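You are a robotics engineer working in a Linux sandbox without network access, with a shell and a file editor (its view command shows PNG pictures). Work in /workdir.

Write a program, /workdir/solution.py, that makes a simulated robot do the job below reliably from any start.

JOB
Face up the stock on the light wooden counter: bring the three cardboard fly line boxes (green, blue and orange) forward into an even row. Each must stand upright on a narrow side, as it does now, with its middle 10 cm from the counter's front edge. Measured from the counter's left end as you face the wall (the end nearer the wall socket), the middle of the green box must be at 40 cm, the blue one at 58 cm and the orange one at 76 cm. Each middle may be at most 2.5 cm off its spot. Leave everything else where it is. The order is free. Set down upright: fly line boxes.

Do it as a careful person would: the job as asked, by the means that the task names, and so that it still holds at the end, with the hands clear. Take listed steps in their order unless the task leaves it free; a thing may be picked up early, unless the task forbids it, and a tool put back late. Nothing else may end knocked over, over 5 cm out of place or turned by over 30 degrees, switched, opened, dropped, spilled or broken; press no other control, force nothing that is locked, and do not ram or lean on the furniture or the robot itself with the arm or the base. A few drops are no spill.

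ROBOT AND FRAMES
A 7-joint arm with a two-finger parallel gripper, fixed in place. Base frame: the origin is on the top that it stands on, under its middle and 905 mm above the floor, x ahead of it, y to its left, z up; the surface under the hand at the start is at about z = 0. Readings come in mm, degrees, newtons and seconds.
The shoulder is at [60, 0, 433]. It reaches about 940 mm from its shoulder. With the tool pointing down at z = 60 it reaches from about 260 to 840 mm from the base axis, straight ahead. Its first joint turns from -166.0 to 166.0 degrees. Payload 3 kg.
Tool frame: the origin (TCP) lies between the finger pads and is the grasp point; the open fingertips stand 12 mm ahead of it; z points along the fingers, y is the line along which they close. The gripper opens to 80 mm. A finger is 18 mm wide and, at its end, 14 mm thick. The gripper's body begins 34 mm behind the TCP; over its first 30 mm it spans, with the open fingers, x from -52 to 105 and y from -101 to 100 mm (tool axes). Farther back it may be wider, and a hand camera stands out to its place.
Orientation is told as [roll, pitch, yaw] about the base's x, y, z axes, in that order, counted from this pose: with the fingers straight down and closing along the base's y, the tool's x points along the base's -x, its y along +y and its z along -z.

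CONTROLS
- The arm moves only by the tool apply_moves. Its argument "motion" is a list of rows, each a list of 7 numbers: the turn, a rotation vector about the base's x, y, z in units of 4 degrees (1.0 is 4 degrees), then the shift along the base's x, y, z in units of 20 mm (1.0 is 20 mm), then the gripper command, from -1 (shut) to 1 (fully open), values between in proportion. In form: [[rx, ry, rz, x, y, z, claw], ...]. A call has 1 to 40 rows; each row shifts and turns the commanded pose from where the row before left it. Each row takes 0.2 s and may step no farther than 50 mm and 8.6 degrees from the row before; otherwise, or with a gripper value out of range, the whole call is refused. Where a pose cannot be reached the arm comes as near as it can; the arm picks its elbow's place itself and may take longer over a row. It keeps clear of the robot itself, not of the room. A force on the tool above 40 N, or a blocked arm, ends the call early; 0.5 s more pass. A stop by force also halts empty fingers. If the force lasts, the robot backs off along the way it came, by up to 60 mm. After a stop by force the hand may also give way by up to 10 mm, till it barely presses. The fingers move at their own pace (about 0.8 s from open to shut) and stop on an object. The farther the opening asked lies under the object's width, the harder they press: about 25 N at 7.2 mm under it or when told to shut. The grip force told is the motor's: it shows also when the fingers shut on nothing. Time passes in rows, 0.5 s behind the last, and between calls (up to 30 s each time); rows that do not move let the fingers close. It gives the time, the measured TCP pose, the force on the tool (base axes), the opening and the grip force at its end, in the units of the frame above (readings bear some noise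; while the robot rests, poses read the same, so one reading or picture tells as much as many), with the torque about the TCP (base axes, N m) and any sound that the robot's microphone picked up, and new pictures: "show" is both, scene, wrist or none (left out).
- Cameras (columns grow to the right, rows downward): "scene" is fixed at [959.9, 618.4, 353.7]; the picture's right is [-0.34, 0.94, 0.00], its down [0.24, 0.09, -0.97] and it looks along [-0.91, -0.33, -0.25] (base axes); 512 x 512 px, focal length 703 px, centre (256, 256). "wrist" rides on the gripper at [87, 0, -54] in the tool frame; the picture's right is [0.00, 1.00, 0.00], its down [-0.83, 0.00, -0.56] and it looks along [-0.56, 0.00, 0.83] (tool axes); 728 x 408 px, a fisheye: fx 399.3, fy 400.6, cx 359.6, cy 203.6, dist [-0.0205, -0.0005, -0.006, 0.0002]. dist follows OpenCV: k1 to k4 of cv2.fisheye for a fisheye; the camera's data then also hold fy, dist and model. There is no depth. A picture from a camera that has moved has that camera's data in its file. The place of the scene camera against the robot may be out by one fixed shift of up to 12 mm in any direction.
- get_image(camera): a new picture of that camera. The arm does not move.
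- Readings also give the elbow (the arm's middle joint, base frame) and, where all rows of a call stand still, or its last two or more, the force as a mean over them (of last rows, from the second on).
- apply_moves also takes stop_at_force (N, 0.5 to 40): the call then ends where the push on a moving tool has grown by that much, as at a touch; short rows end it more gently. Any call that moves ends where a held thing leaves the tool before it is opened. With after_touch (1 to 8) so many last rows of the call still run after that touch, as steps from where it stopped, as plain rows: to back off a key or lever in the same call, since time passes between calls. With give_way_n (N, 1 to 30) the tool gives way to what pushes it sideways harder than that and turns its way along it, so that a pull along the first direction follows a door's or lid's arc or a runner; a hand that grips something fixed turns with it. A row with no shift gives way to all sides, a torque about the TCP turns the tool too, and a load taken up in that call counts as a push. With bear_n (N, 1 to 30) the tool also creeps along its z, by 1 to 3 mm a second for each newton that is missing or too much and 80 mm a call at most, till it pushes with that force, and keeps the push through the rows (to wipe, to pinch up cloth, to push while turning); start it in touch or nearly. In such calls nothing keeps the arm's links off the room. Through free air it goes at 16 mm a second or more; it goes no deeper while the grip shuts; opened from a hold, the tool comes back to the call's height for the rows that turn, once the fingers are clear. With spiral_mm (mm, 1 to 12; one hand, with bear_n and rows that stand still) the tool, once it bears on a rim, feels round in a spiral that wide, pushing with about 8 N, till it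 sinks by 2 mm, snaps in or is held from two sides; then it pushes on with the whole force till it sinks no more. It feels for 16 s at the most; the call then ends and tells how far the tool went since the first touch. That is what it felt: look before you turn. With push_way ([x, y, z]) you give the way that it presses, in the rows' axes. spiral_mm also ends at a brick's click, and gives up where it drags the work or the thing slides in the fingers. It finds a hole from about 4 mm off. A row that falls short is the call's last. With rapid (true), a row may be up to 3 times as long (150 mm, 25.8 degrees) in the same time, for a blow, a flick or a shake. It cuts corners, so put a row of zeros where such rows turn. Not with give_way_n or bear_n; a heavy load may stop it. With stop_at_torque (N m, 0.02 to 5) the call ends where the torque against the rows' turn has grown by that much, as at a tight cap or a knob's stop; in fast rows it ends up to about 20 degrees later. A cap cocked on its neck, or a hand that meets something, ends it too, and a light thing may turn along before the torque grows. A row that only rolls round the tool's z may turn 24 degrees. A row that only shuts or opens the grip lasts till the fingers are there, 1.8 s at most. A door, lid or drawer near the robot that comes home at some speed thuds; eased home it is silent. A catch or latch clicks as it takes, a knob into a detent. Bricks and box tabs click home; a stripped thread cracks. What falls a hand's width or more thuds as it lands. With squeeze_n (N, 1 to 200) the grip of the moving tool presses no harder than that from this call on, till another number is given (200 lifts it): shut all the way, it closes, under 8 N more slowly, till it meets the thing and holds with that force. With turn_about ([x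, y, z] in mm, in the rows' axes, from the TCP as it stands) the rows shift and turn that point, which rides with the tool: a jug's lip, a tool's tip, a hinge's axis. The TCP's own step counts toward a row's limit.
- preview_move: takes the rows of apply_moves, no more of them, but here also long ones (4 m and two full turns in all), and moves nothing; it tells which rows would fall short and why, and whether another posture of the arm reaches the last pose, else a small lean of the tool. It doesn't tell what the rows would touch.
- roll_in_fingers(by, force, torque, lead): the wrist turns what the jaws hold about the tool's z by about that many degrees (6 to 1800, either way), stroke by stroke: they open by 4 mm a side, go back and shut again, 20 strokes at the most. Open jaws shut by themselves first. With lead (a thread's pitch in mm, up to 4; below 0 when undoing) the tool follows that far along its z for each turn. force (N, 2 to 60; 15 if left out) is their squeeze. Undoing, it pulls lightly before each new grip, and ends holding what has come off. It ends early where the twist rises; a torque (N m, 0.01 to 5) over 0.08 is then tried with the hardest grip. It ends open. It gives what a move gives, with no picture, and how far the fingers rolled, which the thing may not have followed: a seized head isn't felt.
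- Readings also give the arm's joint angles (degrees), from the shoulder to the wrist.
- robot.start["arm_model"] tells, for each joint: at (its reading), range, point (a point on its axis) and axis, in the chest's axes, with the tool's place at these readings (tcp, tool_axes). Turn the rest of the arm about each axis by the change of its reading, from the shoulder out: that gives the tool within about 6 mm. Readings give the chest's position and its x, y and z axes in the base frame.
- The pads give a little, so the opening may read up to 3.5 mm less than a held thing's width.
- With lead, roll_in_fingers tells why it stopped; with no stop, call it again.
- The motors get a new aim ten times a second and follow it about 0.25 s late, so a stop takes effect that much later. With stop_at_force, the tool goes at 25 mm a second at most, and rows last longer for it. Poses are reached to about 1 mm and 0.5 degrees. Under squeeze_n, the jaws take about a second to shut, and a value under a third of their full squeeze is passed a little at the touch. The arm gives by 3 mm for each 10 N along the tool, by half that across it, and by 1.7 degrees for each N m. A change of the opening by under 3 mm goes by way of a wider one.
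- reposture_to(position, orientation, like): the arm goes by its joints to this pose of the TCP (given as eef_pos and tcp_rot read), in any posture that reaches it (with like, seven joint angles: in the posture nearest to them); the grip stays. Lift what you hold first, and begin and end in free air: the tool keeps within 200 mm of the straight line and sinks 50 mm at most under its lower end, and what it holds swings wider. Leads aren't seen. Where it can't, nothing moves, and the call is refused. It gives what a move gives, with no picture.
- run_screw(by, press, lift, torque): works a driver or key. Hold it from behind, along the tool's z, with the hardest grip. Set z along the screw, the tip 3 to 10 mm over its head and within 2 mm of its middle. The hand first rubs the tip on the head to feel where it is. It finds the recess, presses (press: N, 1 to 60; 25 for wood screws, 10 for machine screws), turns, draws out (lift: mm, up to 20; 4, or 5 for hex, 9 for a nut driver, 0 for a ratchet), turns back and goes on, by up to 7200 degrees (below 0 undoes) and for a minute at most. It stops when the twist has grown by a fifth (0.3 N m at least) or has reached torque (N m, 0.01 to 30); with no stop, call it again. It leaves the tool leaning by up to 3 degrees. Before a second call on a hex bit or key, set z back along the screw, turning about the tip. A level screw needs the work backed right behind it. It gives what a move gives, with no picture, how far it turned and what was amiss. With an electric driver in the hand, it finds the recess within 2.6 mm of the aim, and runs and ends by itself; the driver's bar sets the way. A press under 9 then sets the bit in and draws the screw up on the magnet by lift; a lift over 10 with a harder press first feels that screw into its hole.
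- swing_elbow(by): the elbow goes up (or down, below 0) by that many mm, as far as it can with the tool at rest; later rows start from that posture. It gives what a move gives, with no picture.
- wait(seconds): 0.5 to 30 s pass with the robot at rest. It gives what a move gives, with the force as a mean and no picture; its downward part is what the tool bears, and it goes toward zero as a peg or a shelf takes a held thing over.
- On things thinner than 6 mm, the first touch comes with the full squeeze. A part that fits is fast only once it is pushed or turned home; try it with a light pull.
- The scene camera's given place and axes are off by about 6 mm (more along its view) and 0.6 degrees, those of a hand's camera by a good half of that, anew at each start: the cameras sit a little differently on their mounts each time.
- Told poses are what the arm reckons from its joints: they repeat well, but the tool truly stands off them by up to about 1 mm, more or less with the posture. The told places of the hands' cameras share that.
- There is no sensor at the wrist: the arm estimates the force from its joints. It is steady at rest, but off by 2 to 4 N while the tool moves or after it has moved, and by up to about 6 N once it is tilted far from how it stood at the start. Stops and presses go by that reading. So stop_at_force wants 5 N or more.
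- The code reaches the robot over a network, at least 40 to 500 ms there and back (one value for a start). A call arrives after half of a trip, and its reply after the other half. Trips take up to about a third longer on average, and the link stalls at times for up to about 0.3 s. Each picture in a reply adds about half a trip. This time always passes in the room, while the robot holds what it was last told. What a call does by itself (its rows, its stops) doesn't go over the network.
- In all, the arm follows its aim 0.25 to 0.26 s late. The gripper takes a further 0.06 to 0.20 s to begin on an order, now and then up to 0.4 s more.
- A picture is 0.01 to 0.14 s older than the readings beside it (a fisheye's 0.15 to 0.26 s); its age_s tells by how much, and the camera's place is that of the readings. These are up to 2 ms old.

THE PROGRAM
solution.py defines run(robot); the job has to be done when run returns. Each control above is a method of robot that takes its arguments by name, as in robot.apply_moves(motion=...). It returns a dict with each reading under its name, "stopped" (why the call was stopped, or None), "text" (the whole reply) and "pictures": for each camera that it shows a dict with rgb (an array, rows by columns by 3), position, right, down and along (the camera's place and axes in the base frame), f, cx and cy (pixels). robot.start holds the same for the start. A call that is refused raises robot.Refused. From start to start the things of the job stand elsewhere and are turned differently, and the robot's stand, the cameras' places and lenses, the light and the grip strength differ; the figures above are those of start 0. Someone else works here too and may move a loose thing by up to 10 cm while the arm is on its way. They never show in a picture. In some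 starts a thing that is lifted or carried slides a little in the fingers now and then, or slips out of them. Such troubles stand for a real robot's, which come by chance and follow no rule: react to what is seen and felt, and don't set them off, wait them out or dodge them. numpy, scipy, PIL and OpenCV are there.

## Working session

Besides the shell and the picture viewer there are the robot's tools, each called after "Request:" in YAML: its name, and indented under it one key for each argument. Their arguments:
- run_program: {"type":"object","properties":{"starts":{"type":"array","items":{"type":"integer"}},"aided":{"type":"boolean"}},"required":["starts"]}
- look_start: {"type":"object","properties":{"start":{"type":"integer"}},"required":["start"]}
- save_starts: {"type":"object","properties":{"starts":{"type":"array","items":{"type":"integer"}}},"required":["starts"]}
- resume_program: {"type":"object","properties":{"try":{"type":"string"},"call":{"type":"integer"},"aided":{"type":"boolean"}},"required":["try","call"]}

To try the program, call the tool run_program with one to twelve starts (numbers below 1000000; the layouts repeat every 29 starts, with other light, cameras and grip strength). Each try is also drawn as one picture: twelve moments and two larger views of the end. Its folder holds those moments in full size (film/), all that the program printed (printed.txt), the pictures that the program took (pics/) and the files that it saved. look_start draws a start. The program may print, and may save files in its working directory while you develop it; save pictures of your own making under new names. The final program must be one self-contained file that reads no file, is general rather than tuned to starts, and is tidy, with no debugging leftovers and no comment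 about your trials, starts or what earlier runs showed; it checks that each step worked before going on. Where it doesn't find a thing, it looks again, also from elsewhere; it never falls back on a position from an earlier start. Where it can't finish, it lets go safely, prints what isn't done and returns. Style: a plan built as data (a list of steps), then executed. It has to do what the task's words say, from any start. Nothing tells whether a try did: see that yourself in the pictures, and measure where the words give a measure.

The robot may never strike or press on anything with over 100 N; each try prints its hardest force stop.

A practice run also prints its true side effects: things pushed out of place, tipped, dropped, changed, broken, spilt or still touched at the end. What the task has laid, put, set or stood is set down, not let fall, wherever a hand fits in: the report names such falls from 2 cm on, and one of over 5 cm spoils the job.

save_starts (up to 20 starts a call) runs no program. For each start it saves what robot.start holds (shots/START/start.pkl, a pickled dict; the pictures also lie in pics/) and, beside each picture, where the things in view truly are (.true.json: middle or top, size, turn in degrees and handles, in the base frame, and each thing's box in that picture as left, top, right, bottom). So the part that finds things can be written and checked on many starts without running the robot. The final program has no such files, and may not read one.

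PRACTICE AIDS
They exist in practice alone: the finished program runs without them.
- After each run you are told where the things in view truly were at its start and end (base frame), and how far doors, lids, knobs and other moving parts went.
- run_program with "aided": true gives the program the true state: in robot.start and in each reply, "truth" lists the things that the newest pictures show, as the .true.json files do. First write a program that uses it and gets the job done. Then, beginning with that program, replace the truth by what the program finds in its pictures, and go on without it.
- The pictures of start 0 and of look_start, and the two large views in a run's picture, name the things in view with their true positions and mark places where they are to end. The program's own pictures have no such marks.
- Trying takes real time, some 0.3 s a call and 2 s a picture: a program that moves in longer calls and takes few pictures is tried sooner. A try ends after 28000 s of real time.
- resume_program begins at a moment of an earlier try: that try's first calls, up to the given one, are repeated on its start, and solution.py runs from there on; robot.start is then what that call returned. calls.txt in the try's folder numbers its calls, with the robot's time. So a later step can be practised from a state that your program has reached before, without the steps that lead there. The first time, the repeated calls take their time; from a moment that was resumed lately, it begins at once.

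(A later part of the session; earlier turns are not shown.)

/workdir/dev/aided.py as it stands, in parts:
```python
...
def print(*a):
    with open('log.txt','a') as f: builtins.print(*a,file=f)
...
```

```bash
cd /workdir && wc -l dev/*.py && cat dev/p1.py
```

```text
   66 dev/aided.py
   31 dev/col.py
   48 dev/dbg.py
   11 dev/edges.py
   23 dev/geo.py
   10 dev/mont.py
  348 dev/p1.py
  363 dev/p2.py
    7 dev/summ.py
   42 dev/t1.py
    6 dev/truth.py
  955 total
"""Bring three fly line boxes forward into an even row on the counter.

The hand camera surveys the counter. Its edges, the boxes and the camera's own seat on its
mount are fitted to the pictures together. From that a plan is built as a list of steps and
executed. Every step checks its result; after a setback the hand lets go, looks again and
plans anew. Units are mm, degrees and newtons.
"""
from collections import namedtuple
from itertools import combinations, product

import cv2
import numpy as np
from scipy.optimize import least_squares
from scipy.spatial.transform import Rotation

# The job: distances of each box's middle from the counter's left end and front edge.
SPOTS = {"green": (400.0, 100.0), "blue": (580.0, 100.0), "orange": (760.0, 100.0)}
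TOLERANCE = 25.0
GOOD_ENOUGH = 10.0
LENGTH, THICKNESS, HEIGHT = 125.0, 35.0, 125.0

# Weights on log(R, G, B) relative to the wood, and the range over which they mean "this colour".
TINTS = {
    "green": ((-0.55, 1.0, -0.45), 0.06, 0.14),
    "blue": ((0.3, -1.3, 1.0), 0.2, 0.55),
    "orange": ((1.3, -1.0, -0.3), 0.08, 0.3),
}

# The hand. For each depth of the grasp point under a box's top: a finger's thickness at that top.
FINGER_THICKNESS = {20.0: 26.0, 12.0: 20.0, 6.0: 14.5}
SQUEEZE = 14.0  # holds a box without crushing its card
LIFT = 15.0
HOVER = 205.0
ABOVE_TOP = HEIGHT + 22.0
BASE_AXIS = np.array([60.0, 0.0, 0.0])
NEAREST_HOVER = 335.0  # nearer to the base axis the elbow runs out of bend

UP = np.array([0.0, 0.0, 1.0])
TOOL_DOWN = np.diag([-1.0, 1.0, -1.0])


class Setback(Exception):
    """A step did not work out."""


# ---------------------------------------------------------------- geometry

def direction(angle):
    return np.array([np.cos(np.radians(angle)), np.sin(np.radians(angle)), 0.0])


def turned(yaw, pitch=0.0):
    return Rotation.from_euler("yz", [pitch, yaw], degrees=True).as_matrix()


def ramp(value, low, high):
    return np.clip((value - low) / (high - low), 0.0, 1.0)


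def edge_pieces(start, end, normal_a, normal_b, length):
    """An edge cut into pieces, each as (middle, span, normals of the two faces that meet there)."""
    start, span = np.array(start, float), np.subtract(end, start)
    count = max(2, round(np.linalg.norm(span) / length))
    return [(start + span * (i + 0.5) / count, span / count, normal_a, normal_b) for i in range(count)]


class Body:
    """A rigid thing with straight edges. Its pose is (x, y, yaw, z, pitch)."""

    colour = None

    def __init__(self, place, yaw, pieces):
        self.pose = np.array([place[0], place[1], yaw, place[2], 0.0])
        self.pieces = np.array(pieces, float)

    @property
    def place(self):
        return self.pose[[0, 1, 3]]

    @property
    def yaw(self):
        return self.pose[2]

    @property
    def axes(self):
        return turned(self.pose[2], self.pose[4])

    def to_base(self, points):
        return np.asarray(points) @ self.axes.T + self.place

    def to_own(self, points):
        return (np.asarray(points) - self.place) @ self.axes


class Counter(Body):
    """Own frame: x is the distance from the left end, y the distance from the front edge."""

    def __init__(self, corner, yaw):
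        front = edge_pieces((10, 0, 0), (850, 0, 0), UP, (0, -1, 0), 30)
        left = edge_pieces((0, 10, 0), (0, 370, 0), UP, (-1, 0, 0), 20)
        super().__init__(corner, yaw, front + left)


class Box(Body):
    """Own frame: x runs along the box and y across it; the origin is its middle."""

    HALF = np.array([LENGTH, THICKNESS, HEIGHT]) / 2

    def __init__(self, colour, place, yaw):
        pieces = []
        for (a, b), sign_a, sign_b in product(combinations(np.eye(3)[::-1], 2), (1, -1), (1, -1)):
            middle, half = (sign_a * a + sign_b * b) * self.HALF, (1 - a - b) * (self.HALF - 2)
            pieces += edge_pieces(middle - half, middle + half, sign_a * a, sign_b * b, 12)
        super().__init__((place[0], place[1], HEIGHT / 2), yaw, pieces)
        self.colour = colour

    def hides(self, eye, points):
        """Which of the points lie behind this box, seen from the eye."""
        origin = self.to_own(eye)
        rays = self.to_own(points) - origin + 1e-9
        crossings = np.array([(sign * (self.HALF + 3) - origin) / rays for sign in (1, -1)])
        enter, leave = crossings.min(0).max(-1), crossings.max(0).min(-1)
        return (enter < leave) & (enter < 1) & (leave > 0)


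# ---------------------------------------------------------------- seeing

class View:
    """One picture of the hand camera. All views share the mount's correction (shift, turn)."""

    def __init__(self, picture, mount, tool_place, tool_axes, opening):
        self.picture, self.mount = picture, mount
        self.told_axes = np.array([picture["right"], picture["down"], picture["along"]], float).T
        self.rgb = cv2.GaussianBlur(np.asarray(picture["rgb"], np.float32), (0, 0), 0.8) + 8
        self.clear = np.ones(self.rgb.shape[:2], np.float32)
        sections = [(15, -4, 17), (-8, -4, 18), (-22, 0, 30), (-36, 0, 32)]
        for side, pair in product((1, -1), zip(sections, sections[1:])):
            finger = np.array([(x, side * (opening / 2 + y), z) for z, *ys in pair for y in ys for x in (-13, 13)])
            outline = self.project(finger @ tool_axes.T + tool_place).astype(np.int32)
            cv2.fillConvexPoly(self.clear, cv2.convexHull(outline), 0)

    @property
    def eye(self):
        return self.picture["position"] + self.told_axes @ self.mount[:3]

    def project(self, points):
        lens = self.picture
        rays = (points - self.eye) @ self.told_axes @ Rotation.from_rotvec(self.mount[3:], degrees=True).as_matrix()
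        radius = np.hypot(rays[..., 0], rays[..., 1]) + 1e-9
        angle = np.minimum(np.arctan2(radius, rays[..., 2]), 1.5)
        bent = angle * np.polyval([*lens["dist"][::-1], 1.0], angle ** 2)
        return rays[..., :2] * (bent / radius)[..., None] * (lens["f"], lens["fy"]) + (lens["cx"], lens["cy"])

    def sample(self, pixels):
        """Colours at the pixels, and whether each lies in the picture and beside the fingers."""
        grid = (pixels - 0.5).astype(np.float32).reshape(-1, *pixels.shape[-2:])
        rgb = cv2.remap(self.rgb, grid, None, cv2.INTER_LINEAR, borderMode=cv2.BORDER_REPLICATE)
        seen = cv2.remap(self.clear, grid, None, cv2.INTER_LINEAR) > 0.99
        return rgb.reshape(*pixels.shape[:-1], 3), seen.reshape(pixels.shape[:-1])

    def at(self, points):
        return self.sample(self.project(points))


def grid_of(xs, ys, z=0.0):
    x, y = np.meshgrid(xs, ys)
    return np.stack([x, y, np.full(x.shape, z)], -1)


def tint(rgb, colour):
    return np.log(rgb) @ TINTS[colour][0]


def best_drop(view, outward, offsets, stretch):
    """The line on the counter's level, square to `outward`, beyond which it gets darker all along.

    Returns the share of the line that shows this, and the line's distance from the origin.
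    """
    rgb, seen = view.at(grid_of(offsets, stretch) @ turned(outward).T)
    light = np.log(rgb.sum(-1))
    seen = seen[:, :-4] & seen[:, 4:]
    drop = np.clip((light[:, :-4] - light[:, 4:]) / 0.2, -1, 1) * seen
    share = drop.sum(0) / np.maximum(seen.sum(0), 0.5 * len(stretch))
    share = np.convolve(share, np.ones(3) / 3, "same")
    return share.max(), offsets[share.argmax() + 2]


def find_front_edge(view, heading):
    """The heading toward the counter's left end and the front edge's distance, or None."""
    offsets, stretch = np.arange(0.0, 500.0, 4.0), -np.arange(250.0, 1000.0, 10.0)
    share, offset, angle = max((*best_drop(view, angle + 90, offsets, stretch), angle)
                               for angle in np.arange(heading - 75, heading + 75, 0.5))
    return (angle, offset) if share > 0.6 else None


def find_left_end(view, heading, front):
    """The counter, placed by where it ends along the heading, or None."""
    share, end = best_drop(view, heading, np.arange(700.0, 1600.0, 4.0), front - np.arange(15.0, 370.0, 5.0))
    if share < 0.6:
        return None
    return Counter(end * direction(heading) + front * direction(heading + 90), heading + 180)


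def wood_colour(views, counter):
    points = counter.to_base(grid_of(np.arange(50.0, 850.0, 10.0), np.arange(30.0, 400.0, 10.0)))
    rgb = np.vstack([rgb[seen] for rgb, seen in (view.at(points) for view in views)])
    return np.median(rgb / rgb[:, :1], axis=0)


def colour_seen(views, points, colour, boxes, wood):
    """For each point: the summed likeness to the colour, and the number of views that show it."""
    total = count = 0
    for view in views:
        rgb, seen = view.at(points)
        for box in boxes:
            if box.colour != colour:
                seen &= ~box.hides(view.eye, points)
        total = total + ramp(tint(rgb / wood, colour), *TINTS[colour][1:]) * seen
        count = count + seen
    return total, count


def guess_boxes(views, counter, colour, boxes, wood):
    """Rough poses of the upright boxes that the views show best filled with the colour."""
    cell = 4.0
    xs, ys, yaws = np.arange(0.0, 1060.0, cell), np.arange(-80.0, 520.0, cell), np.arange(0, 180, 5)
    fill = 1.0
    for z, weight in ((8.0, 0.25), (45.0, 0.2), (85.0, 0.2), (HEIGHT - 2, 0.35)):
        total, count = colour_seen(views, counter.to_base(grid_of(xs, ys, z)), colour, boxes, wood)
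        fill = fill * cv2.blur((total + 0.1) / (count + 0.5), (3, 3)) ** weight
    patch = grid_of(np.arange(-20, 21) * cell, np.arange(-20, 21) * cell)
    scores = np.zeros((len(yaws), *fill.shape))
    for layer, yaw in zip(scores, yaws):
        beyond = (np.abs(patch @ turned(yaw)) - Box.HALF)[..., :2].max(-1)
        inside, rim = beyond < 0, (beyond > 2) & (beyond < 14)
        layer[20:-20, 20:-20] = cv2.filter2D(fill, -1, inside / inside.sum() - 0.8 * rim / rim.sum())[20:-20, 20:-20]
    for _ in range(4):
        turn, row, column = np.unravel_index(scores.argmax(), scores.shape)
        yield Box(colour, counter.to_base((xs[column], ys[row], 0)), counter.yaw + yaws[turn])
        scores[:, row - 10:row + 11, column - 10:column + 11] = 0


Match = namedtuple("Match", "view body points pixels normals sought")


def match_edges(view, body, boxes, reach):
    """Seek each visible piece of the body's edges in the picture, up to `reach` pixels away."""
    middle = body.to_base(body.pieces[:, 0])
    span, normal_a, normal_b = (body.pieces[:, i] @ body.axes.T for i in (1, 2, 3))
    sight = view.eye - middle
    shows_a, shows_b = (sight * normal_a).sum(1) > 0, (sight * normal_b).sum(1) > 0
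    outline = shows_a != shows_b
    usable = outline | (shows_a & (normal_a[:, 2] > 0.7))
    for box in boxes:
        if box.colour != body.colour:
            usable &= ~box.hides(view.eye, middle)

    along = view.project(middle[:, None] + span[:, None] * np.linspace(-0.4, 0.4, 5)[:, None])
    pixels, normals = along[:, 2], (along[:, 4] - along[:, 0])[:, ::-1] * (1, -1)
    usable &= np.linalg.norm(normals, axis=1) > 2
    outward = view.project(middle + np.where(shows_a[:, None], normal_b, normal_a)) - pixels
    normals *= (np.sign((normals * outward).sum(1)) / (np.linalg.norm(normals, axis=1) + 1e-9))[:, None]
    offsets = np.arange(-reach - 3, reach + 4)
    rgb, seen = view.sample(along[:, :, None] + normals[:, None, None] * offsets[:, None])
    profile, seen = np.median(rgb, axis=1), seen.all(1)
    inner, outer, seen = profile[:, :-6], profile[:, 6:], seen[:, :-6] & seen[:, 6:]
    usable &= seen[:, reach]

    # A top is lighter than what lies beyond its edge; at a box's outline its colour ends.
    step = ramp(np.log(inner.sum(-1) / outer.sum(-1)), 0.04, 0.3)
    if body.colour:
        tint_step = tint(inner / outer, body.colour) / TINTS[body.colour][2]
        step = np.where(outline[:, None], ramp(tint_step, 0.15, 1.0), step)
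    slope = np.linalg.norm(profile[:, 3:-1] - profile[:, 1:-3], axis=-1)
    before, here, after = slope[:, :-2], slope[:, 1:-1], slope[:, 2:]
    score = step * np.sqrt(here) * seen * (here > before) * (here >= after) * np.exp(-(offsets[3:-3] / reach) ** 2)
    rows = np.flatnonzero(usable & (score.max(1) > 0.1))
    peak = (rows, score[rows].argmax(1))
    shift = peak[1] - reach + 0.5 * (before[peak] - after[peak]) / (before[peak] + after[peak] - 2 * here[peak])
    found = pixels[rows] + normals[rows] * shift[:, None]
    return Match(view, body, body.pieces[rows, 0], found, normals[rows], usable.sum())


def misfit(match):
    """Pixels between the model's edges and the edges that were found."""
    return ((match.view.project(match.body.to_base(match.points)) - match.pixels) * match.normals).sum(1)


def fit(views, bodies, boxes, reaches, held=False, calibrate=False):
    """Move the bodies, and with `calibrate` the camera's mount, until their edges match the views."""
    spread = [30.0, 30.0, 15.0] + [20.0, 5.0] * held
    unknowns = [(body.pose[:len(spread)], spread) for body in bodies]
    if calibrate:
        unknowns.append((views[0].mount, [3.0] * 3 + [0.4] * 3))
    first = np.concatenate([values for values, _ in unknowns])
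    spreads = np.concatenate([spread for _, spread in unknowns])

    def residuals(change, matches, scale):
        moved = first + change * spreads
        for values, _ in unknowns:
            values[:], moved = moved[:len(values)], moved[len(values):]
        errors = np.concatenate([misfit(match) for match in matches]) / scale
        return np.concatenate([np.sign(errors) * np.sqrt(np.log1p(errors ** 2)), 0.5 * change])

    change = np.zeros(len(first))
    for reach in reaches:
        evidence = ([match_edges(view, body, boxes, reach) for view in views for body in bodies], reach / 4)
        change = least_squares(residuals, change, args=evidence, max_nfev=20).x
        residuals(change, *evidence)


def support(views, body, boxes):
    """The share of the body's visible edge pieces that lie where they should, and their number."""
    matches = [match_edges(view, body, boxes, 6) for view in views]
    sought = sum(match.sought for match in matches)
    return sum((np.abs(misfit(match)) < 2.5).sum() for match in matches) / max(sought, 1), sought


def filled(views, box, boxes, wood):
    """How much of what the views show of the box has its colour."""
    points = box.to_base([grid_of(np.linspace(-55, 55, 12), (-10.0, 0.0, 10.0), z) for z in (-50.0, 0.0, 30.0, 60.0)])
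    total, count = colour_seen(views, points, box.colour, boxes, wood)
    return total.sum() / max(count.sum(), 1)


def contradicts(view, box, boxes):
    """Whether a picture shows that a box is not where it is thought to be."""
    probe = Box(box.colour, box.place, box.yaw)
    if support([view], probe, boxes)[1] < 20:
        return False
    fit([view], [probe], boxes, (12, 6, 4))
    return support([view], probe, boxes)[0] < 0.5 or np.linalg.norm(probe.place - box.place) > 10


def find_upright_boxes(views, counter, wood):
    """The boxes that the views show standing upright, by colour."""
    boxes = []
    for colour in SPOTS:
        guesses = list(guess_boxes(views, counter, colour, boxes, wood))
        for box in guesses:
            fit(views, [box], boxes, (16, 10, 6, 4))
        boxes.append(max(guesses, key=lambda box: support(views, box, boxes)[0] + 0.3 * filled(views, box, boxes, wood)))
    found = {}
    for box in boxes:
        share, pieces = support(views, box, boxes)
        if share > 0.65 and pieces > 40 and filled(views, box, boxes, wood) > 0.3:
            found[box.colour] = box
    return found
```

```bash
cd /workdir && cat dev/p2.py && cat dev/dbg.py && cat dev/summ.py
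```

```text
# ---------------------------------------------------------------- planning

Step = namedtuple("Step", "action args", defaults=[()])
Grip = namedtuple("Grip", "depth offset play")


def outline(half_x, half_y, offset=0.0):
    corners = np.array([(1, 1, 0), (-1, 1, 0), (-1, -1, 0), (1, -1, 0), (1, 1, 0)]) * (half_x, half_y, 0)
    return np.linspace(corners[:-1], corners[1:], 60).reshape(-1, 3) + (offset, 0, 0)


def wrapped(angle):
    """The angle, by half turns, within 90 degrees of zero."""
    return (angle + 90) % 180 - 90


def miss(counter, box):
    return np.linalg.norm(counter.to_own(box.place)[:2] - SPOTS[box.colour])


def finger_play(box, others, depth, offset):
    """The room on either side of a finger that stands midway between the box and its neighbour."""
    gap = 100.0
    for other in others:
        points = box.to_own(other.to_base(outline(*other.HALF[:2])))
        gap = np.min(np.abs(points[np.abs(points[:, 0] - offset) < 13, 1]) - THICKNESS / 2, initial=gap)
    return min((gap - FINGER_THICKNESS[depth]) / 2, 13.0)


def choose_grip(box, others):
    """A grip with room for the fingers, as deep and as near to the middle as may be, or None."""
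    grips = [Grip(depth, offset, finger_play(box, others, depth, offset))
             for depth in FINGER_THICKNESS for offset in np.linspace(-56, 56, 15)]
    return max((grip for grip in grips if grip.play > 1.5), default=None,
               key=lambda grip: 10 * min(grip.play, 5) + 0.3 * grip.depth - 0.45 * abs(grip.offset))


def clearance(poses, grip, others):
    """The least distance between the other boxes and a held box that moves through the poses."""
    shape = np.vstack([outline(*Box.HALF[:2]), outline(9, THICKNESS / 2 + FINGER_THICKNESS[grip.depth], grip.offset)])
    poses = np.array(poses)
    swept = np.vstack([shape @ turned(yaw).T + (x, y, 0)
                       for x, y, yaw in np.linspace(poses[:-1], poses[1:], 20).reshape(-1, 3)])
    return min([(np.abs(other.to_own(swept)) - other.HALF)[:, :2].max(1).min() for other in others], default=np.inf)


def choose_route(counter, box, grip, others):
    """How high to lift the box and the poses (x, y, yaw) to carry it through, or None.

    It comes straight forward, away from the small things at the back, and then goes along the
    front, just clear of the counter. Only where no such way is free does it go over the others.
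    """
    def pose(x, y, yaw):
        return np.array([*counter.to_base((x, y, 0))[:2], yaw])

    (x, y, _), (spot_x, spot_y) = counter.to_own(box.place), SPOTS[box.colour]
    square = box.yaw + wrapped(counter.yaw - 90 - box.yaw)
    start, goal = pose(x, y, box.yaw), pose(spot_x, spot_y, square)
    if clearance([goal, goal], grip, others) < 10:
        return None
    needed = min(10, clearance([start, start], grip, others) - 2)
    for lane, yaw in product((spot_y, spot_y - 25, spot_y - 50, spot_y + 50), (square, box.yaw)):
        poses = [start]
        for corner in (pose(x, lane, box.yaw), pose(spot_x, lane, yaw)):
            if min(np.linalg.norm(corner - poses[-1]), np.linalg.norm(corner - goal)) > 12:
                poses.append(corner)
        if clearance(poses + [goal], grip, others) >= needed:
            return min(LIFT, grip.depth + 3), poses[1:] + [goal]
    return HEIGHT + 2 * LIFT, [goal]


def make_plan(counter, boxes, failures):
    """The steps that bring to its spot every box that is not there yet, the easiest first."""
    boxes, plan = dict(boxes), []
    while True:
        moves = []
        for colour, box in boxes.items():
            others = [other for other in boxes.values() if other is not box]
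            if miss(counter, box) > GOOD_ENOUGH or abs(wrapped(counter.yaw - 90 - box.yaw)) > 10:
                grip = choose_grip(box, others)
                route = grip and choose_route(counter, box, grip, others)
                if route:
                    moves.append(((route[0] > LIFT, failures[colour], -grip.depth, abs(grip.offset)), colour, grip, route))
        if not moves:
            return plan
        _, colour, grip, (height, poses) = min(moves, key=lambda move: move[0])
        plan += [Step("approach", (colour,)), Step("grasp", (colour, grip)), Step("lift", (height,))]
        plan += [Step("carry", (pose, pose is poses[-1])) for pose in poses]
        plan += [Step("set_down"), Step("withdraw"), Step("confirm", (colour,))]
        boxes[colour] = Box(colour, poses[-1], poses[-1][2])


# ---------------------------------------------------------------- the arm

class Arm:
    def __init__(self, robot):
        self.robot, self.reading = robot, robot.start
        self.claw = 1.0
        self.mount = np.zeros(6)

    @property
    def place(self):
        return np.array(self.reading["eef_pos"], float)

    @property
    def turn(self):
        return Rotation.from_euler("xyz", self.reading["tcp_rot"], degrees=True).as_matrix()

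    @property
    def yaw(self):
        return self.reading["tcp_rot"][2]

    @property
    def holds_box(self):
        return abs(self.reading["width"] - THICKNESS) < 5

    def move(self, place, turn, pace=40.0, **options):
        """Go straight toward the pose, `pace` mm a row. Tells whether the hand got there."""
        for _ in range(4):
            shift = place - self.place
            twist = Rotation.from_matrix(turn @ self.turn.T).as_rotvec(degrees=True)
            count = 1 + int(max(np.linalg.norm(shift) / pace, np.linalg.norm(twist) / min(7.0, pace / 3)))
            rows = [[*(twist / count / 4), *(shift / count / 20), self.claw]] * min(count, 39)
            self.reading = self.robot.apply_moves(motion=rows + [[0.0] * 6 + [self.claw]], **options)
            if self.reading["stopped"]:
                return False
            if np.linalg.norm(place - self.place) < 3 and np.abs(turn - self.turn).max() < 0.03:
                return True
        return False

    def travel(self, place, yaw, lean=0.0):
        """Go to a pose in free air, by way of another posture if need be."""
        turn = turned(yaw, lean)
        if not self.move(place, turn) and not self.reading["stopped"]:
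            bearing = np.degrees(np.arctan2(place[1], place[0] - BASE_AXIS[0]))
            like = [bearing, 0, 0, 130, 0, 45, (bearing - yaw + 225) % 360 - 225]
            self.reading = self.robot.reposture_to(
                position=[*place[:2], max(place[2], 380.0)], like=like,
                orientation=list(Rotation.from_matrix(turn).as_euler("xyz", degrees=True)))
            self.move(place, turn)
        if np.linalg.norm(place - self.place) > 10:
            raise Setback(f"the hand did not get to {np.round(place)}")

    def open_to(self, width):
        self.claw = float(np.clip(width / 40 - 1, -1, 1))
        self.reading = self.robot.apply_moves(motion=[[0.0] * 6 + [self.claw]] * 2, squeeze_n=SQUEEZE)

    def look(self):
        picture = self.robot.get_image(camera="wrist")["pictures"]["wrist"]
        return View(picture, self.mount, self.place, self.turn @ TOOL_DOWN, self.reading["width"])


def hover_over(place):
    outward = (place - BASE_AXIS) * (1, 1, 0)
    return BASE_AXIS + outward * max(1.0, NEAREST_HOVER / np.linalg.norm(outward)) + HOVER * UP


# ---------------------------------------------------------------- the steps

Hold = namedtuple("Hold", "box grip level")


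class Job:
    """What is known of the counter and the boxes, and the actions that steps can name."""

    HEADINGS = (18, 45, 0, 70)
    # Where to look for boxes from: the place in the counter's frame, the turn and the lean.
    STATIONS = [((450, 250, 400), -90, 22), ((680, 250, 400), -90, 22), ((740, 220, 500), -180, 15),
                ((580, 160, 420), -90, 22), ((580, 320, 420), -90, 25), ((430, 150, 380), -90, 22),
                ((690, 130, 420), -90, 22)]

    def __init__(self, robot):
        self.arm = Arm(robot)
        self.counter = self.wood = self.hold = self.busy_with = None
        self.survey, self.boxes = [], {}
        self.failures = dict.fromkeys(SPOTS, 0)
        self.bumps = dict.fromkeys(SPOTS, 0)

    def execute(self, plan):
        for step in plan:
            getattr(self, step.action)(*step.args)

    def others(self, box):
        return [other for other in self.boxes.values() if other is not box]

    def look_from(self, counter, place, yaw, lean):
        self.arm.travel(counter.to_base(place), counter.yaw + yaw, lean)
        return self.arm.look()

    def track(self, view, box, held=False):
        """Refit a box to one picture. Gives how far it moved: infinite if gone, None if out of sight."""
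        boxes, before = self.boxes.values(), box.place
        if support([view], box, boxes)[1] < 10:
            return None
        fit([view], [box], boxes, (24, 12, 6, 4), held=held)
        if support([view], box, boxes)[0] < 0.5 or filled([view], box, boxes, self.wood) < 0.3:
            return np.inf
        return np.linalg.norm(box.place - before)

    def watch_others(self, view, box):
        for other in self.others(box):
            if contradicts(view, other, self.boxes.values()):
                raise Setback(f"the {other.colour} box is no longer where it was")

    def sight(self, box, leeway=10):
        """Look at a box from above and correct its pose; it and the others must not have moved."""
        view = self.arm.look()
        moved = self.track(view, box)
        if moved is None or moved > leeway:
            raise Setback(f"the {box.colour} box is not where it was expected")
        self.watch_others(view, box)

    def find_counter(self):
        if self.counter:
            return
        arm = self.arm
        arm.move(np.array([*arm.place[:2], max(arm.place[2], 380.0)]), arm.turn)
        for heading in self.HEADINGS:
            arm.travel(BASE_AXIS + 340 * direction(heading) + 500 * UP, heading, 8)
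            views = [arm.look()]
            edge = find_front_edge(views[0], heading)
            if not edge:
                continue
            along, front = edge
            arm.travel(560 * direction(along) + (front - 220) * direction(along + 90) + 500 * UP, along)
            views.append(arm.look())
            counter = find_left_end(views[1], along, front)
            if not counter:
                continue
            views.append(self.look_from(counter, (440, 140, 350), -180, 0))
            fit(views, [counter], [], (24, 12, 6, 4), calibrate=True)
            if min(support([view], counter, [])[0] for view in views[1:]) > 0.7:
                self.counter, self.wood, self.survey = counter, wood_colour(views, counter), views
                return
            arm.mount[:] = 0
        raise Setback("the counter's front edge and left end were not found")

    def find_boxes(self):
        """Find the boxes anew, from as many places as it takes."""
        survey, self.survey, self.busy_with = self.survey, [], None
        views, self.boxes = survey + [self.look_from(self.counter, *self.STATIONS[0])], {}
        for station in self.STATIONS[1:]:
            views.append(self.look_from(self.counter, *station))
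            known = {**self.boxes, **find_upright_boxes(views, self.counter, self.wood)}.values()
            boxes = [box for box in known if not contradicts(views[-1], box, known)]
            self.boxes = {box.colour: box for box in boxes}
            if survey:
                fit(views, [self.counter] + boxes, boxes, (10, 6, 4), calibrate=True)
            if len(boxes) == len(SPOTS):
                break
            views, survey = views[-2:], []
        for box in self.boxes.values():
            box.pose[2] = self.counter.yaw - 90 + wrapped(box.yaw - self.counter.yaw + 90)

    def approach(self, colour):
        box, self.busy_with = self.boxes[colour], colour
        self.arm.travel(hover_over(box.place), box.yaw)
        self.sight(box)

    def grasp(self, colour, grip):
        arm, box = self.arm, self.boxes[colour]
        aside = (0.0, 2.5, -2.5)[self.bumps[colour] % 3]

        def point(z):
            return box.to_base((grip.offset, aside, z - HEIGHT / 2))

        arm.open_to(THICKNESS + 2 * grip.play)
        if not arm.move(point(ABOVE_TOP), turned(box.yaw), pace=20):
            raise Setback(f"the hand did not get over the {colour} box")
        self.sight(box)
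        arm.move(point(ABOVE_TOP - 5), turned(box.yaw), pace=5)
        if not arm.move(point(HEIGHT - grip.depth), turned(box.yaw), pace=5, stop_at_force=8):
            self.bumps[colour] += 1
            raise Setback(f"the fingers did not get down beside the {colour} box")
        arm.open_to(0)
        self.hold = Hold(box, grip, arm.place[2])
        if not arm.holds_box:
            raise Setback(f"the fingers did not close on the {colour} box")
        self.track(arm.look(), box, held=True)

    def shift_held(self, place, yaw, pace):
        """Move the hand, and with it the held box."""
        arm, box = self.arm, self.hold.box
        in_hand = (box.place - arm.place) @ arm.turn
        arrived = arm.move(place, turned(yaw), pace)
        box.pose[[0, 1, 3]], box.pose[2] = arm.place + arm.turn @ in_hand, yaw
        if not arm.holds_box:
            raise Setback(f"the {box.colour} box slipped out of the fingers")
        if not arrived:
            raise Setback(f"the hand was held up with the {box.colour} box")

    def lift(self, height):
        self.shift_held(self.arm.place + height * UP, self.hold.box.yaw, pace=8)

    def carry(self, pose, last):
        box, grip, _ = self.hold
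        place = np.array([*pose[:2], self.arm.place[2]]) + grip.offset * direction(pose[2])
        self.shift_held(place, pose[2], pace=16)
        if not last:
            view = self.arm.look()
            self.watch_others(view, box)
            if (self.track(view, box, held=True) or 0) > 6:
                raise Setback(f"the {box.colour} box slid in the fingers")

    def set_down(self):
        """Lower what is held until the counter bears it, and open the fingers."""
        arm = self.arm
        if self.hold and arm.reading["width"] > 10:
            box, grip, level = self.hold
            place, turn = np.array([*arm.place[:2], level - 4]), turned(arm.yaw)
            for force in (6, 8):
                arm.move(place, turn, pace=3, stop_at_force=force)
                if arm.place[2] < level + 3:
                    break
            box.pose[3:] = HEIGHT / 2, 0
            arm.open_to(THICKNESS + 2 * max(finger_play(box, self.others(box), grip.depth, grip.offset), 3))
        self.hold = None

    def withdraw(self):
        """Rise straight out from among the boxes, then open the hand."""
        arm = self.arm
        if arm.place[2] < ABOVE_TOP:
            arm.move(np.array([*arm.place[:2], ABOVE_TOP + 3]), arm.turn, pace=12)
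        if arm.place[2] < HOVER - 5:
            arm.move(hover_over(arm.place), arm.turn, pace=20)
        if arm.place[2] < ABOVE_TOP:
            raise Setback("the hand did not come clear of the boxes")
        arm.claw = 1.0

    def confirm(self, colour):
        self.sight(self.boxes[colour], TOLERANCE)
        if miss(self.counter, self.boxes[colour]) > GOOD_ENOUGH:
            raise Setback(f"the {colour} box stands off its spot")

    def report(self):
        for colour in SPOTS:
            if colour not in self.boxes:
                print(f"Not done: the {colour} box was not found standing on the counter.")
                continue
            off = miss(self.counter, self.boxes[colour])
            print(f"{'Done' if off <= TOLERANCE else 'Not done'}: the {colour} box stands {off:.0f} mm from its spot.")


TAKE_STOCK = [Step("set_down"), Step("withdraw"), Step("find_counter"), Step("find_boxes")]
ROUNDS = 12


def run(robot):
    job = Job(robot)
    for rounds_left in range(ROUNDS, -1, -1):
        try:
            job.execute(TAKE_STOCK)
            plan = make_plan(job.counter, job.boxes, job.failures)
            if not plan or not rounds_left:
                break
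            job.execute(plan)
        except (Setback, robot.Refused) as trouble:
            print(f"Setback: {trouble}.")
            if job.busy_with:
                job.failures[job.busy_with] += 1
    job.report()


# ---- development logging
import pickle
_shots=[]
def _log(*a):
    with open('log.txt','a') as f: print(*a,file=f)
_ex=Job.execute
def _execute(self,plan):
    for st in plan:
        try: _ex(self,[st])
        except Exception as e:
            _log('  !!',repr(e),self.arm.reading['stopped']); raise
        finally:
            r=self.arm.reading; _log(st.action,[np.round(a,1).tolist() if not isinstance(a,(str,bool)) else a for a in st.args],r['t'],r['eef_pos'],r['width'],np.round(r['joint angles']).astype(int).tolist())
            if st.action=='find_boxes': _log('   ',{k:np.round(b.pose[:3],1).tolist() for k,b in self.boxes.items()},np.round(self.counter.pose[:3],1),np.round(self.arm.mount,1))
Job.execute=_execute
_lk=Arm.look
def _look(self):
    v=_lk(self); _shots.append(dict(pic=v.picture,pos=self.reading['eef_pos'],rot=self.reading['tcp_rot'],width=self.reading['width'],t=self.reading['t'],mount=self.mount.copy())); return v
Arm.look=_look
_tr=Job.track
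def _track(self,view,box,held=False):
    m=_tr(self,view,box,held); b=self.boxes.values(); _log('     track',len(_shots)-1,box.colour,'held' if held else 'own' if box in b else 'other',m if m is None else round(m,1),np.round(support([view],box,b),2),round(filled([view],box,b,self.wood),2)); return m
Job.track=_track
_fb=find_upright_boxes
def find_upright_boxes(views,counter,wood):
    B=_fb(views,counter,wood); _log('     find',len(_shots)-1,len(views),{k:(np.round(support(views,b,B.values()),2).tolist(),round(float(filled(views,b,B.values(),wood)),2)) for k,b in B.items()}); return B
_co=contradicts
def contradicts(view,box,boxes):
    r=_co(view,box,boxes)
    if r: _log('     contradicts',len(_shots)-1,box.colour,support([view],box,boxes))
    return r
_calls=[]
class _Spy:
    def __init__(s,r): s._r=r
    def __getattr__(s,n):
        f=getattr(s._r,n)
        if n not in('apply_moves','reposture_to','swing_elbow'): return f
        def g(**k):
            r=f(**k); _calls.append((n,k,{a:b for a,b in r.items() if a!='pictures'}))
            if n!='apply_moves' or 'out of reach' in r['text'] or 'sound' in r['text'] or (r['stopped'] and 'as was asked' not in r['stopped']): _log('  ??',n,r['stopped'],[l for l in r['text'].split('\n') if 'reach' in l or 'sound' in l])
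            return r
        return g
_run=run
def run(robot):
    try: _run(_Spy(robot))
    finally: pickle.dump(_shots,open('shots.pkl','wb')); pickle.dump(_calls,open('calls.pkl','wb'))
import sys,glob,pickle,re,numpy as np
for d in sorted(glob.glob(f'runs/{sys.argv[1]}_*')):
    C=pickle.load(open(d+'/calls.pkl','rb')); J=np.array([c[2]['joint angles'] for c in C]); E=np.array([c[2]['elbow'] for c in C]); q=np.radians(J)
    U=np.stack([60+316*np.sin(q[:,1])*np.cos(q[:,0]),316*np.sin(q[:,1])*np.sin(q[:,0])],1)
    L=open(d+'/log.txt').read()
    sup=[float(x) for x in re.findall(r"\(\[([\d.]+),",L)]; tr=[float(x) for x in re.findall(r"own \S+ \[ *([\d.]+)",L)]
    print(d[9:],'pole %.0f'%min(np.hypot(*(E[:,:2]-(-222,137)).T).min(),np.hypot(*(U-(-222,137)).T).min()),'elbz %.0f'%E[:,2].min(),'j3 %.0f j5 %.0f j6 %.0f'%(abs(J[:,2]).max(),abs(J[:,4]).max(),J[:,5].min()),'F %.0f'%max(np.linalg.norm(c[2]['force']) for c in C),'find',min(sup),'track',min(tr,default=0),'nfind',L.count('     find'),L.count('find_boxes'),[l.strip()[:110] for l in L.split('\n') if '??' in l or 'contra' in l])
```

```bash
cd /workdir && ls runs | tail -30; d=$(ls -d runs/009*_50* | head -1); echo $d; cat $d/log.txt; python3 - <<E
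import pickle,numpy as np
C=pickle.load(open('$d/calls.pkl','rb'))
for i,c in enumerate(C): print(i,c[0],len(c[1].get('motion',[])),c[2]['eef_pos'],c[2]['tcp_rot'],c[2]['joint angles'],c[2]['elbow'])
E
```

```text
005_start6
006_start1
006_start10
006_start14
006_start15
006_start19
006_start2
006_start22
006_start26
006_start3
006_start5
006_start7
006_start9
007_start14
008_start14
008_start21
008_start3
008_start6
009_start11
009_start12
009_start13
009_start16
009_start17
009_start18
009_start20
009_start23
009_start24
009_start25
009_start50
009_start8
ls: cannot access 'runs/009*_50*': No such file or directory
cat: /log.txt: No such file or directory
Traceback (most recent call last):
  File "<stdin>", line 2, in <module>
FileNotFoundError: [Errno 2] No such file or directory: '/calls.pkl'
```

```bash
cd /workdir && ls shots | head -40; python3 - <<E
import pickle,numpy as np
s=pickle.load(open('shots/21/start.pkl','rb'))
print(s['arm_model'])
E
```

```text
0
1
10
11
12
13
14
15
16
17
18
19
2
20
21
22
23
24
25
26
27
28
3
4
5
6
7
8
9
{'at': [4.75, 5.72, 0.63, 140.7, -0.1, 33.61, 5.43], 'range': [[-164.0, 164.0], [-99.0, 99.0], [-164.0, 164.0], [6.0, 174.0], [-164.0, 164.0], [-33.0, 179.0], [-209.0, 119.0]], 'point': [[60.0, 0.0, 0.0], [60.0, 0.0, 0.0], [91.4, 2.6, 314.5], [173.1, 10.3, 306.2], [453.0, 36.9, 32.0], [453.0, 36.9, 32.0], [540.5, 45.3, -75.1]], 'axis': [[0.0, 0.0, 1.0], [-0.0827, 0.9966, 0.0], [0.0993, 0.0082, 0.995], [-0.0936, 0.9956, 0.0011], [0.5506, 0.0527, -0.8331], [-0.0951, 0.9955, 0.0001], [-0.0006, 0.0001, -1.0]], 'slides': [False, False, False, False, False, False, False], 'tcp': [540.5, 45.3, -175.1], 'tool_axes': [[-1.0, -0.0004, 0.0006], [-0.0004, 1.0, 0.0001], [-0.0006, 0.0001, -1.0]]}
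```

```bash
cd /workdir && d=runs/009_start50; cat $d/log.txt; python3 - <<E
import pickle,numpy as np
C=pickle.load(open('$d/calls.pkl','rb'))
for i,c in enumerate(C): print(i,c[0],len(c[1].get('motion',[])),np.round(c[2]['eef_pos']),np.round(c[2]['tcp_rot']),np.round(c[2]['joint angles']),np.round(c[2]['elbow']))
E
```

```text
set_down [] 0.0 [431.8, 221.3, 330.3] 80.0 [29, -11, 2, 147, 1, 44, 30]
withdraw [] 0.0 [431.8, 221.3, 330.3] 80.0 [29, -11, 2, 147, 1, 44, 30]
find_counter [] 9.4 [483.1, 460.6, 349.4] 80.0 [41, 18, 7, 107, -3, 55, 5]
     find 4 5 {'green': ([0.84, 271.0], 0.78), 'blue': ([0.73, 154.0], 0.76), 'orange': ([0.88, 143.0], 0.8)}
find_boxes [] 16.9 [389.4, 219.7, 400.0] 80.0 [35, -25, 7, 151, -23, 55, -80]
    {'green': [551.0, 503.0, 134.9], 'blue': [433.5, 228.4, 134.9], 'orange': [291.2, 137.8, 135.1]} [699.5 880.4 225. ] [-1.5  1.7 -2.9 -0.3  0.3 -0.2]
     track 5 green own 0.5 [ 1. 47.] 1.0
approach ['green'] 22.7 [552.0, 502.2, 204.2] 80.0 [37, 44, 11, 89, -10, 49, -84]
     track 6 green own 0.3 [ 1. 49.] 1.0
     track 7 green held 2.3 [ 0.96 28.  ] 1.0
grasp ['green', [20.0, 0.0, 13.0]] 34.5 [550.4, 502.9, 105.1] 34.3 [38, 54, 10, 86, -12, 41, -83]
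lift [15.0] 36.6 [550.3, 502.9, 120.7] 34.3 [37, 53, 10, 87, -12, 42, -83]
     track 8 green held 0.9 [ 0.96 28.  ] 1.0
carry [[507.2, 546.8, 134.9], False] 38.4 [507.0, 547.3, 120.4] 34.3 [42, 53, 10, 86, -12, 42, -77]
carry [[487.2, 526.9, 135.0], True] 40.6 [487.8, 526.9, 120.5] 34.3 [43, 49, 9, 94, -11, 39, -77]
set_down [] 44.6 [487.2, 526.6, 104.8] 61.3 [43, 51, 9, 93, -12, 37, -77]
withdraw [] 48.2 [487.7, 527.0, 204.9] 61.3 [41, 40, 11, 96, -10, 45, -78]
     track 9 green own 0.7 [ 1. 44.] 1.0
confirm ['green'] 48.2 [487.7, 527.0, 204.9] 61.3 [41, 40, 11, 96, -10, 45, -78]
     track 10 blue own 0.8 [ 1. 44.] 1.0
approach ['blue'] 51.5 [433.1, 228.6, 204.9] 80.0 [18, 8, 12, 149, -4, 23, -100]
     track 11 blue own 0.2 [ 0.98 49.  ] 1.0
     track 12 blue held 1.7 [ 0.96 28.  ] 1.0
grasp ['blue', [20.0, 0.0, 13.0]] 63.3 [433.7, 229.3, 104.7] 34.3 [26, 26, 4, 145, -11, 9, -95]
lift [15.0] 65.4 [433.6, 229.2, 120.0] 34.3 [24, 24, 5, 146, -11, 11, -96]
     track 13 blue held 1.1 [ 0.93 28.  ] 1.0
carry [[311.0, 350.9, 134.9], False] 68.6 [311.8, 351.4, 120.0] 34.3 [48, 23, 4, 148, -11, 9, -72]
carry [[359.9, 399.7, 135.0], True] 71.3 [359.7, 399.9, 120.3] 34.3 [47, 28, 5, 135, -8, 16, -76]
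set_down [] 75.3 [359.9, 400.0, 104.7] 61.3 [47, 31, 4, 134, -9, 16, -75]
withdraw [] 78.8 [359.5, 399.7, 204.5] 61.3 [43, 16, 9, 137, -5, 28, -78]
     track 14 blue own 0.6 [ 1. 43.] 1.0
confirm ['blue'] 78.8 [359.5, 399.7, 204.5] 61.3 [43, 16, 9, 137, -5, 28, -78]
     track 15 orange own 0.5 [ 1. 56.] 0.89
approach ['orange'] 81.8 [347.2, 171.7, 205.4] 80.0 [29, -5, 3, 168, 1, 17, -105]
     track 16 orange own 3.1 [ 0.94 49.  ] 1.0
     track 17 orange held 0.9 [ 0.96 28.  ] 0.99
grasp ['orange', [20.0, 0.0, 13.0]] 96.8 [291.8, 141.5, 104.6] 34.3 [-67, -38, 127, 162, 102, 30, -173]
lift [15.0] 98.9 [291.4, 141.5, 119.0] 34.3 [-65, -34, 124, 164, 98, 27, -170]
     track 18 orange held 0.4 [ 0.96 28.  ] 1.0
carry [[194.6, 234.6, 135.1], False] 101.8 [194.4, 234.6, 119.8] 34.3 [-49, -26, 133, 163, 95, 19, -143]
carry [[232.6, 272.5, 135.0], True] 104.3 [233.3, 272.4, 119.7] 34.3 [-54, -30, 131, 157, 85, 22, -138]
set_down [] 108.3 [232.7, 272.4, 104.9] 61.3 [-56, -34, 134, 155, 90, 24, -142]
withdraw [] 111.8 [239.3, 283.0, 205.0] 61.3 [-15, -22, 86, 164, 53, 28, -113]
     track 19 orange own 1.1 [ 1. 39.] 0.97
confirm ['orange'] 111.8 [239.3, 283.0, 205.0] 61.3 [-15, -22, 86, 164, 53, 28, -113]
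set_down [] 111.8 [239.3, 283.0, 205.0] 61.3 [-15, -22, 86, 164, 53, 28, -113]
withdraw [] 111.8 [239.3, 283.0, 205.0] 61.3 [-15, -22, 86, 164, 53, 28, -113]
find_counter [] 111.8 [239.3, 283.0, 205.0] 61.3 [-15, -22, 86, 164, 53, 28, -113]
     find 21 2 {'green': ([0.84, 94.0], 0.91), 'blue': ([0.68, 107.0], 0.75), 'orange': ([0.94, 98.0], 0.86)}
find_boxes [] 118.3 [394.3, 223.6, 400.6] 80.0 [-19, -46, 59, 150, 21, 54, -115]
    {'green': [485.8, 530.3, 134.7], 'blue': [357.6, 401.6, 134.6], 'orange': [231.2, 271.0, 134.7]} [699.5 880.4 225. ] [-1.5  1.7 -2.9 -0.3  0.3 -0.2]
0 apply_moves 3 [432. 221. 380.] [-0.  0. -0.] [ 28. -16.   2. 144.   1.  52.  30.] [ 51.  -1. 760.]
1 apply_moves 6 [383. 105. 500.] [ 0.  8. 18.] [ 26. -35.  -7. 140.  -3.  82.   4.] [-37. -58. 739.]
2 apply_moves 7 [461. 330. 500.] [ 0.  0. 44.] [ 36.  -7.   3. 117.   0.  71.  -5.] [ 91.  28. 757.]
3 apply_moves 7 [483. 461. 349.] [ 0.  0. 44.] [ 41.  18.   7. 107.  -3.  55.   5.] [186. 123. 708.]
4 apply_moves 15 [554. 382. 401.] [ -0.  22. 135.] [ 36.  14.   8. 105. -27.  62. -78.] [182. 102. 718.]
5 apply_moves 7 [389. 220. 400.] [ -0.  22. 135.] [ 35. -25.   7. 151. -23.  55. -80.] [  5. -27. 754.]
6 apply_moves 11 [552. 502. 204.] [  0.   0. 135.] [ 37.  44.  11.  89. -10.  49. -84.] [272. 178. 606.]
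7 apply_moves 2 [552. 502. 205.] [  0.   0. 135.] [ 37.  44.  11.  89. -10.  49. -84.] [272. 178. 606.]
8 apply_moves 4 [550. 503. 147.] [  0.   0. 135.] [ 37.  49.  10.  88. -11.  44. -83.] [284. 189. 577.]
9 apply_moves 3 [550. 503. 142.] [  0.   0. 135.] [ 37.  50.  10.  88. -11.  43. -83.] [285. 190. 574.]
10 apply_moves 9 [550. 503. 105.] [  0.   0. 135.] [ 38.  54.  10.  86. -12.  41. -83.] [293. 197. 550.]
11 apply_moves 2 [550. 503. 105.] [  0.   0. 135.] [ 38.  54.  10.  86. -12.  41. -83.] [293. 197. 550.]
12 apply_moves 3 [550. 503. 121.] [ -0.   0. 136.] [ 37.  53.  10.  87. -12.  42. -83.] [290. 193. 561.]
13 apply_moves 5 [507. 547. 120.] [ -0.  -0. 135.] [ 42.  53.  10.  86. -12.  42. -77.] [274. 213. 557.]
14 apply_moves 3 [488. 527. 120.] [  0.   0. 135.] [ 43.  49.   9.  94. -11.  39. -77.] [266. 208. 579.]
15 apply_moves 8 [488. 527. 105.] [  0.   0. 135.] [ 43.  51.   9.  93. -12.  38. -77.] [269. 211. 569.]
16 apply_moves 2 [487. 527. 105.] [  0.   0. 135.] [ 43.  51.   9.  93. -12.  37. -77.] [269. 211. 570.]
17 apply_moves 5 [487. 527. 150.] [  0.   0. 135.] [ 42.  45.  10.  95. -11.  41. -77.] [260. 199. 597.]
18 apply_moves 4 [488. 527. 205.] [  0.   0. 135.] [ 41.  40.  11.  96. -10.  45. -78.] [248. 185. 625.]
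19 apply_moves 9 [433. 229. 205.] [  0.  -0. 135.] [  18.    8.   12.  149.   -4.   23. -100.] [173.  56. 734.]
20 apply_moves 2 [433. 228. 205.] [  0.   0. 135.] [  18.    8.   12.  149.   -4.   23. -100.] [173.  56. 734.]
21 apply_moves 4 [433. 229. 147.] [  0.   0. 135.] [ 23.  18.   6. 148.  -8.  14. -97.] [219.  79. 707.]
22 apply_moves 3 [433. 229. 142.] [  0.   0. 135.] [ 24.  20.   6. 147.  -9.  14. -97.] [224.  81. 704.]
23 apply_moves 9 [434. 229. 105.] [  0.   0. 135.] [ 26.  26.   4. 145. -11.   9. -95.] [251.  97. 680.]
24 apply_moves 2 [434. 229. 105.] [  0.   0. 135.] [ 26.  26.   4. 145. -11.   9. -95.] [251.  97. 680.]
25 apply_moves 3 [434. 229. 120.] [  0.   0. 135.] [ 24.  24.   5. 146. -11.  11. -96.] [241.  90. 690.]
26 apply_moves 12 [312. 351. 120.] [ -0.  -0. 135.] [ 48.  23.   4. 148. -11.   9. -72.] [190. 152. 691.]
27 apply_moves 6 [360. 400. 120.] [ -0.  -0. 135.] [ 47.  28.   5. 135.  -8.  16. -76.] [207. 168. 671.]
28 apply_moves 8 [360. 400. 105.] [  0.   0. 135.] [ 47.  31.   4. 134.  -9.  16. -75.] [214. 176. 661.]
29 apply_moves 2 [360. 400. 105.] [  0.   0. 135.] [ 47.  31.   4. 134.  -9.  16. -75.] [214. 176. 661.]
30 apply_moves 5 [360. 400. 150.] [  0.   0. 135.] [ 45.  24.   7. 136.  -8.  21. -76.] [196. 151. 689.]
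31 apply_moves 4 [360. 400. 204.] [  0.   0. 135.] [ 43.  16.   9. 137.  -5.  28. -78.] [170. 122. 715.]
32 apply_moves 7 [347. 172. 205.] [  0.   0. 135.] [  29.   -5.    3.  168.    1.   17. -105.] [106.  29. 755.]
33 apply_moves 2 [347. 172. 205.] [  0.   0. 135.] [  28.   -5.    3.  168.    1.   17. -105.] [107.  30. 755.]
34 apply_moves 6 [292. 138. 147.] [ -0.   0. 135.] [ -57.  -26.  113.  168.   86.   24. -163.] [ 34. 182. 703.]
35 apply_moves 3 [292. 140. 142.] [  0.  -0. 135.] [ -59.  -27.  115.  167.   88.   25. -164.] [ 34. 189. 698.]
36 apply_moves 9 [292. 142. 105.] [  0.  -0. 135.] [ -67.  -38.  127.  162.  102.   30. -173.] [ 32. 241. 652.]
37 apply_moves 2 [292. 142. 105.] [  0.  -0. 135.] [ -67.  -38.  127.  162.  102.   30. -173.] [ 32. 240. 652.]
38 apply_moves 3 [291. 142. 119.] [ -0.   0. 135.] [ -65.  -34.  124.  164.   98.   27. -170.] [ 33. 223. 670.]
39 apply_moves 10 [194. 235. 120.] [  0.  -0. 135.] [ -49.  -26.  133.  163.   95.   19. -143.] [-18. 181. 693.]
40 apply_moves 5 [233. 272. 120.] [ -0.  -0. 135.] [ -54.  -30.  131.  157.   85.   22. -138.] [-11. 202. 679.]
41 apply_moves 8 [233. 272. 105.] [  0.  -0. 135.] [ -56.  -34.  134.  155.   90.   24. -142.] [-16. 218. 664.]
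42 apply_moves 2 [233. 272. 105.] [ -0.  -0. 135.] [ -56.  -34.  134.  155.   90.   24. -142.] [-17. 218. 664.]
43 apply_moves 5 [233. 272. 150.] [ -0.   0. 135.] [ -45.  -23.  121.  161.   72.   20. -128.] [ -5. 165. 707.]
44 apply_moves 4 [239. 283. 205.] [ -0.   0. 135.] [ -15.  -22.   86.  164.   53.   28. -113.] [-28. 109. 728.]
45 apply_moves 11 [559. 384. 400.] [  0.  22. 135.] [ -74.  -42.  104.  104.   22.   61. -110.] [ 77. 239. 655.]
46 apply_moves 7 [394. 224. 401.] [ -0.  22. 135.] [ -19.  -46.   59.  150.   21.   54. -115.] [-103.  132.  683.]
```

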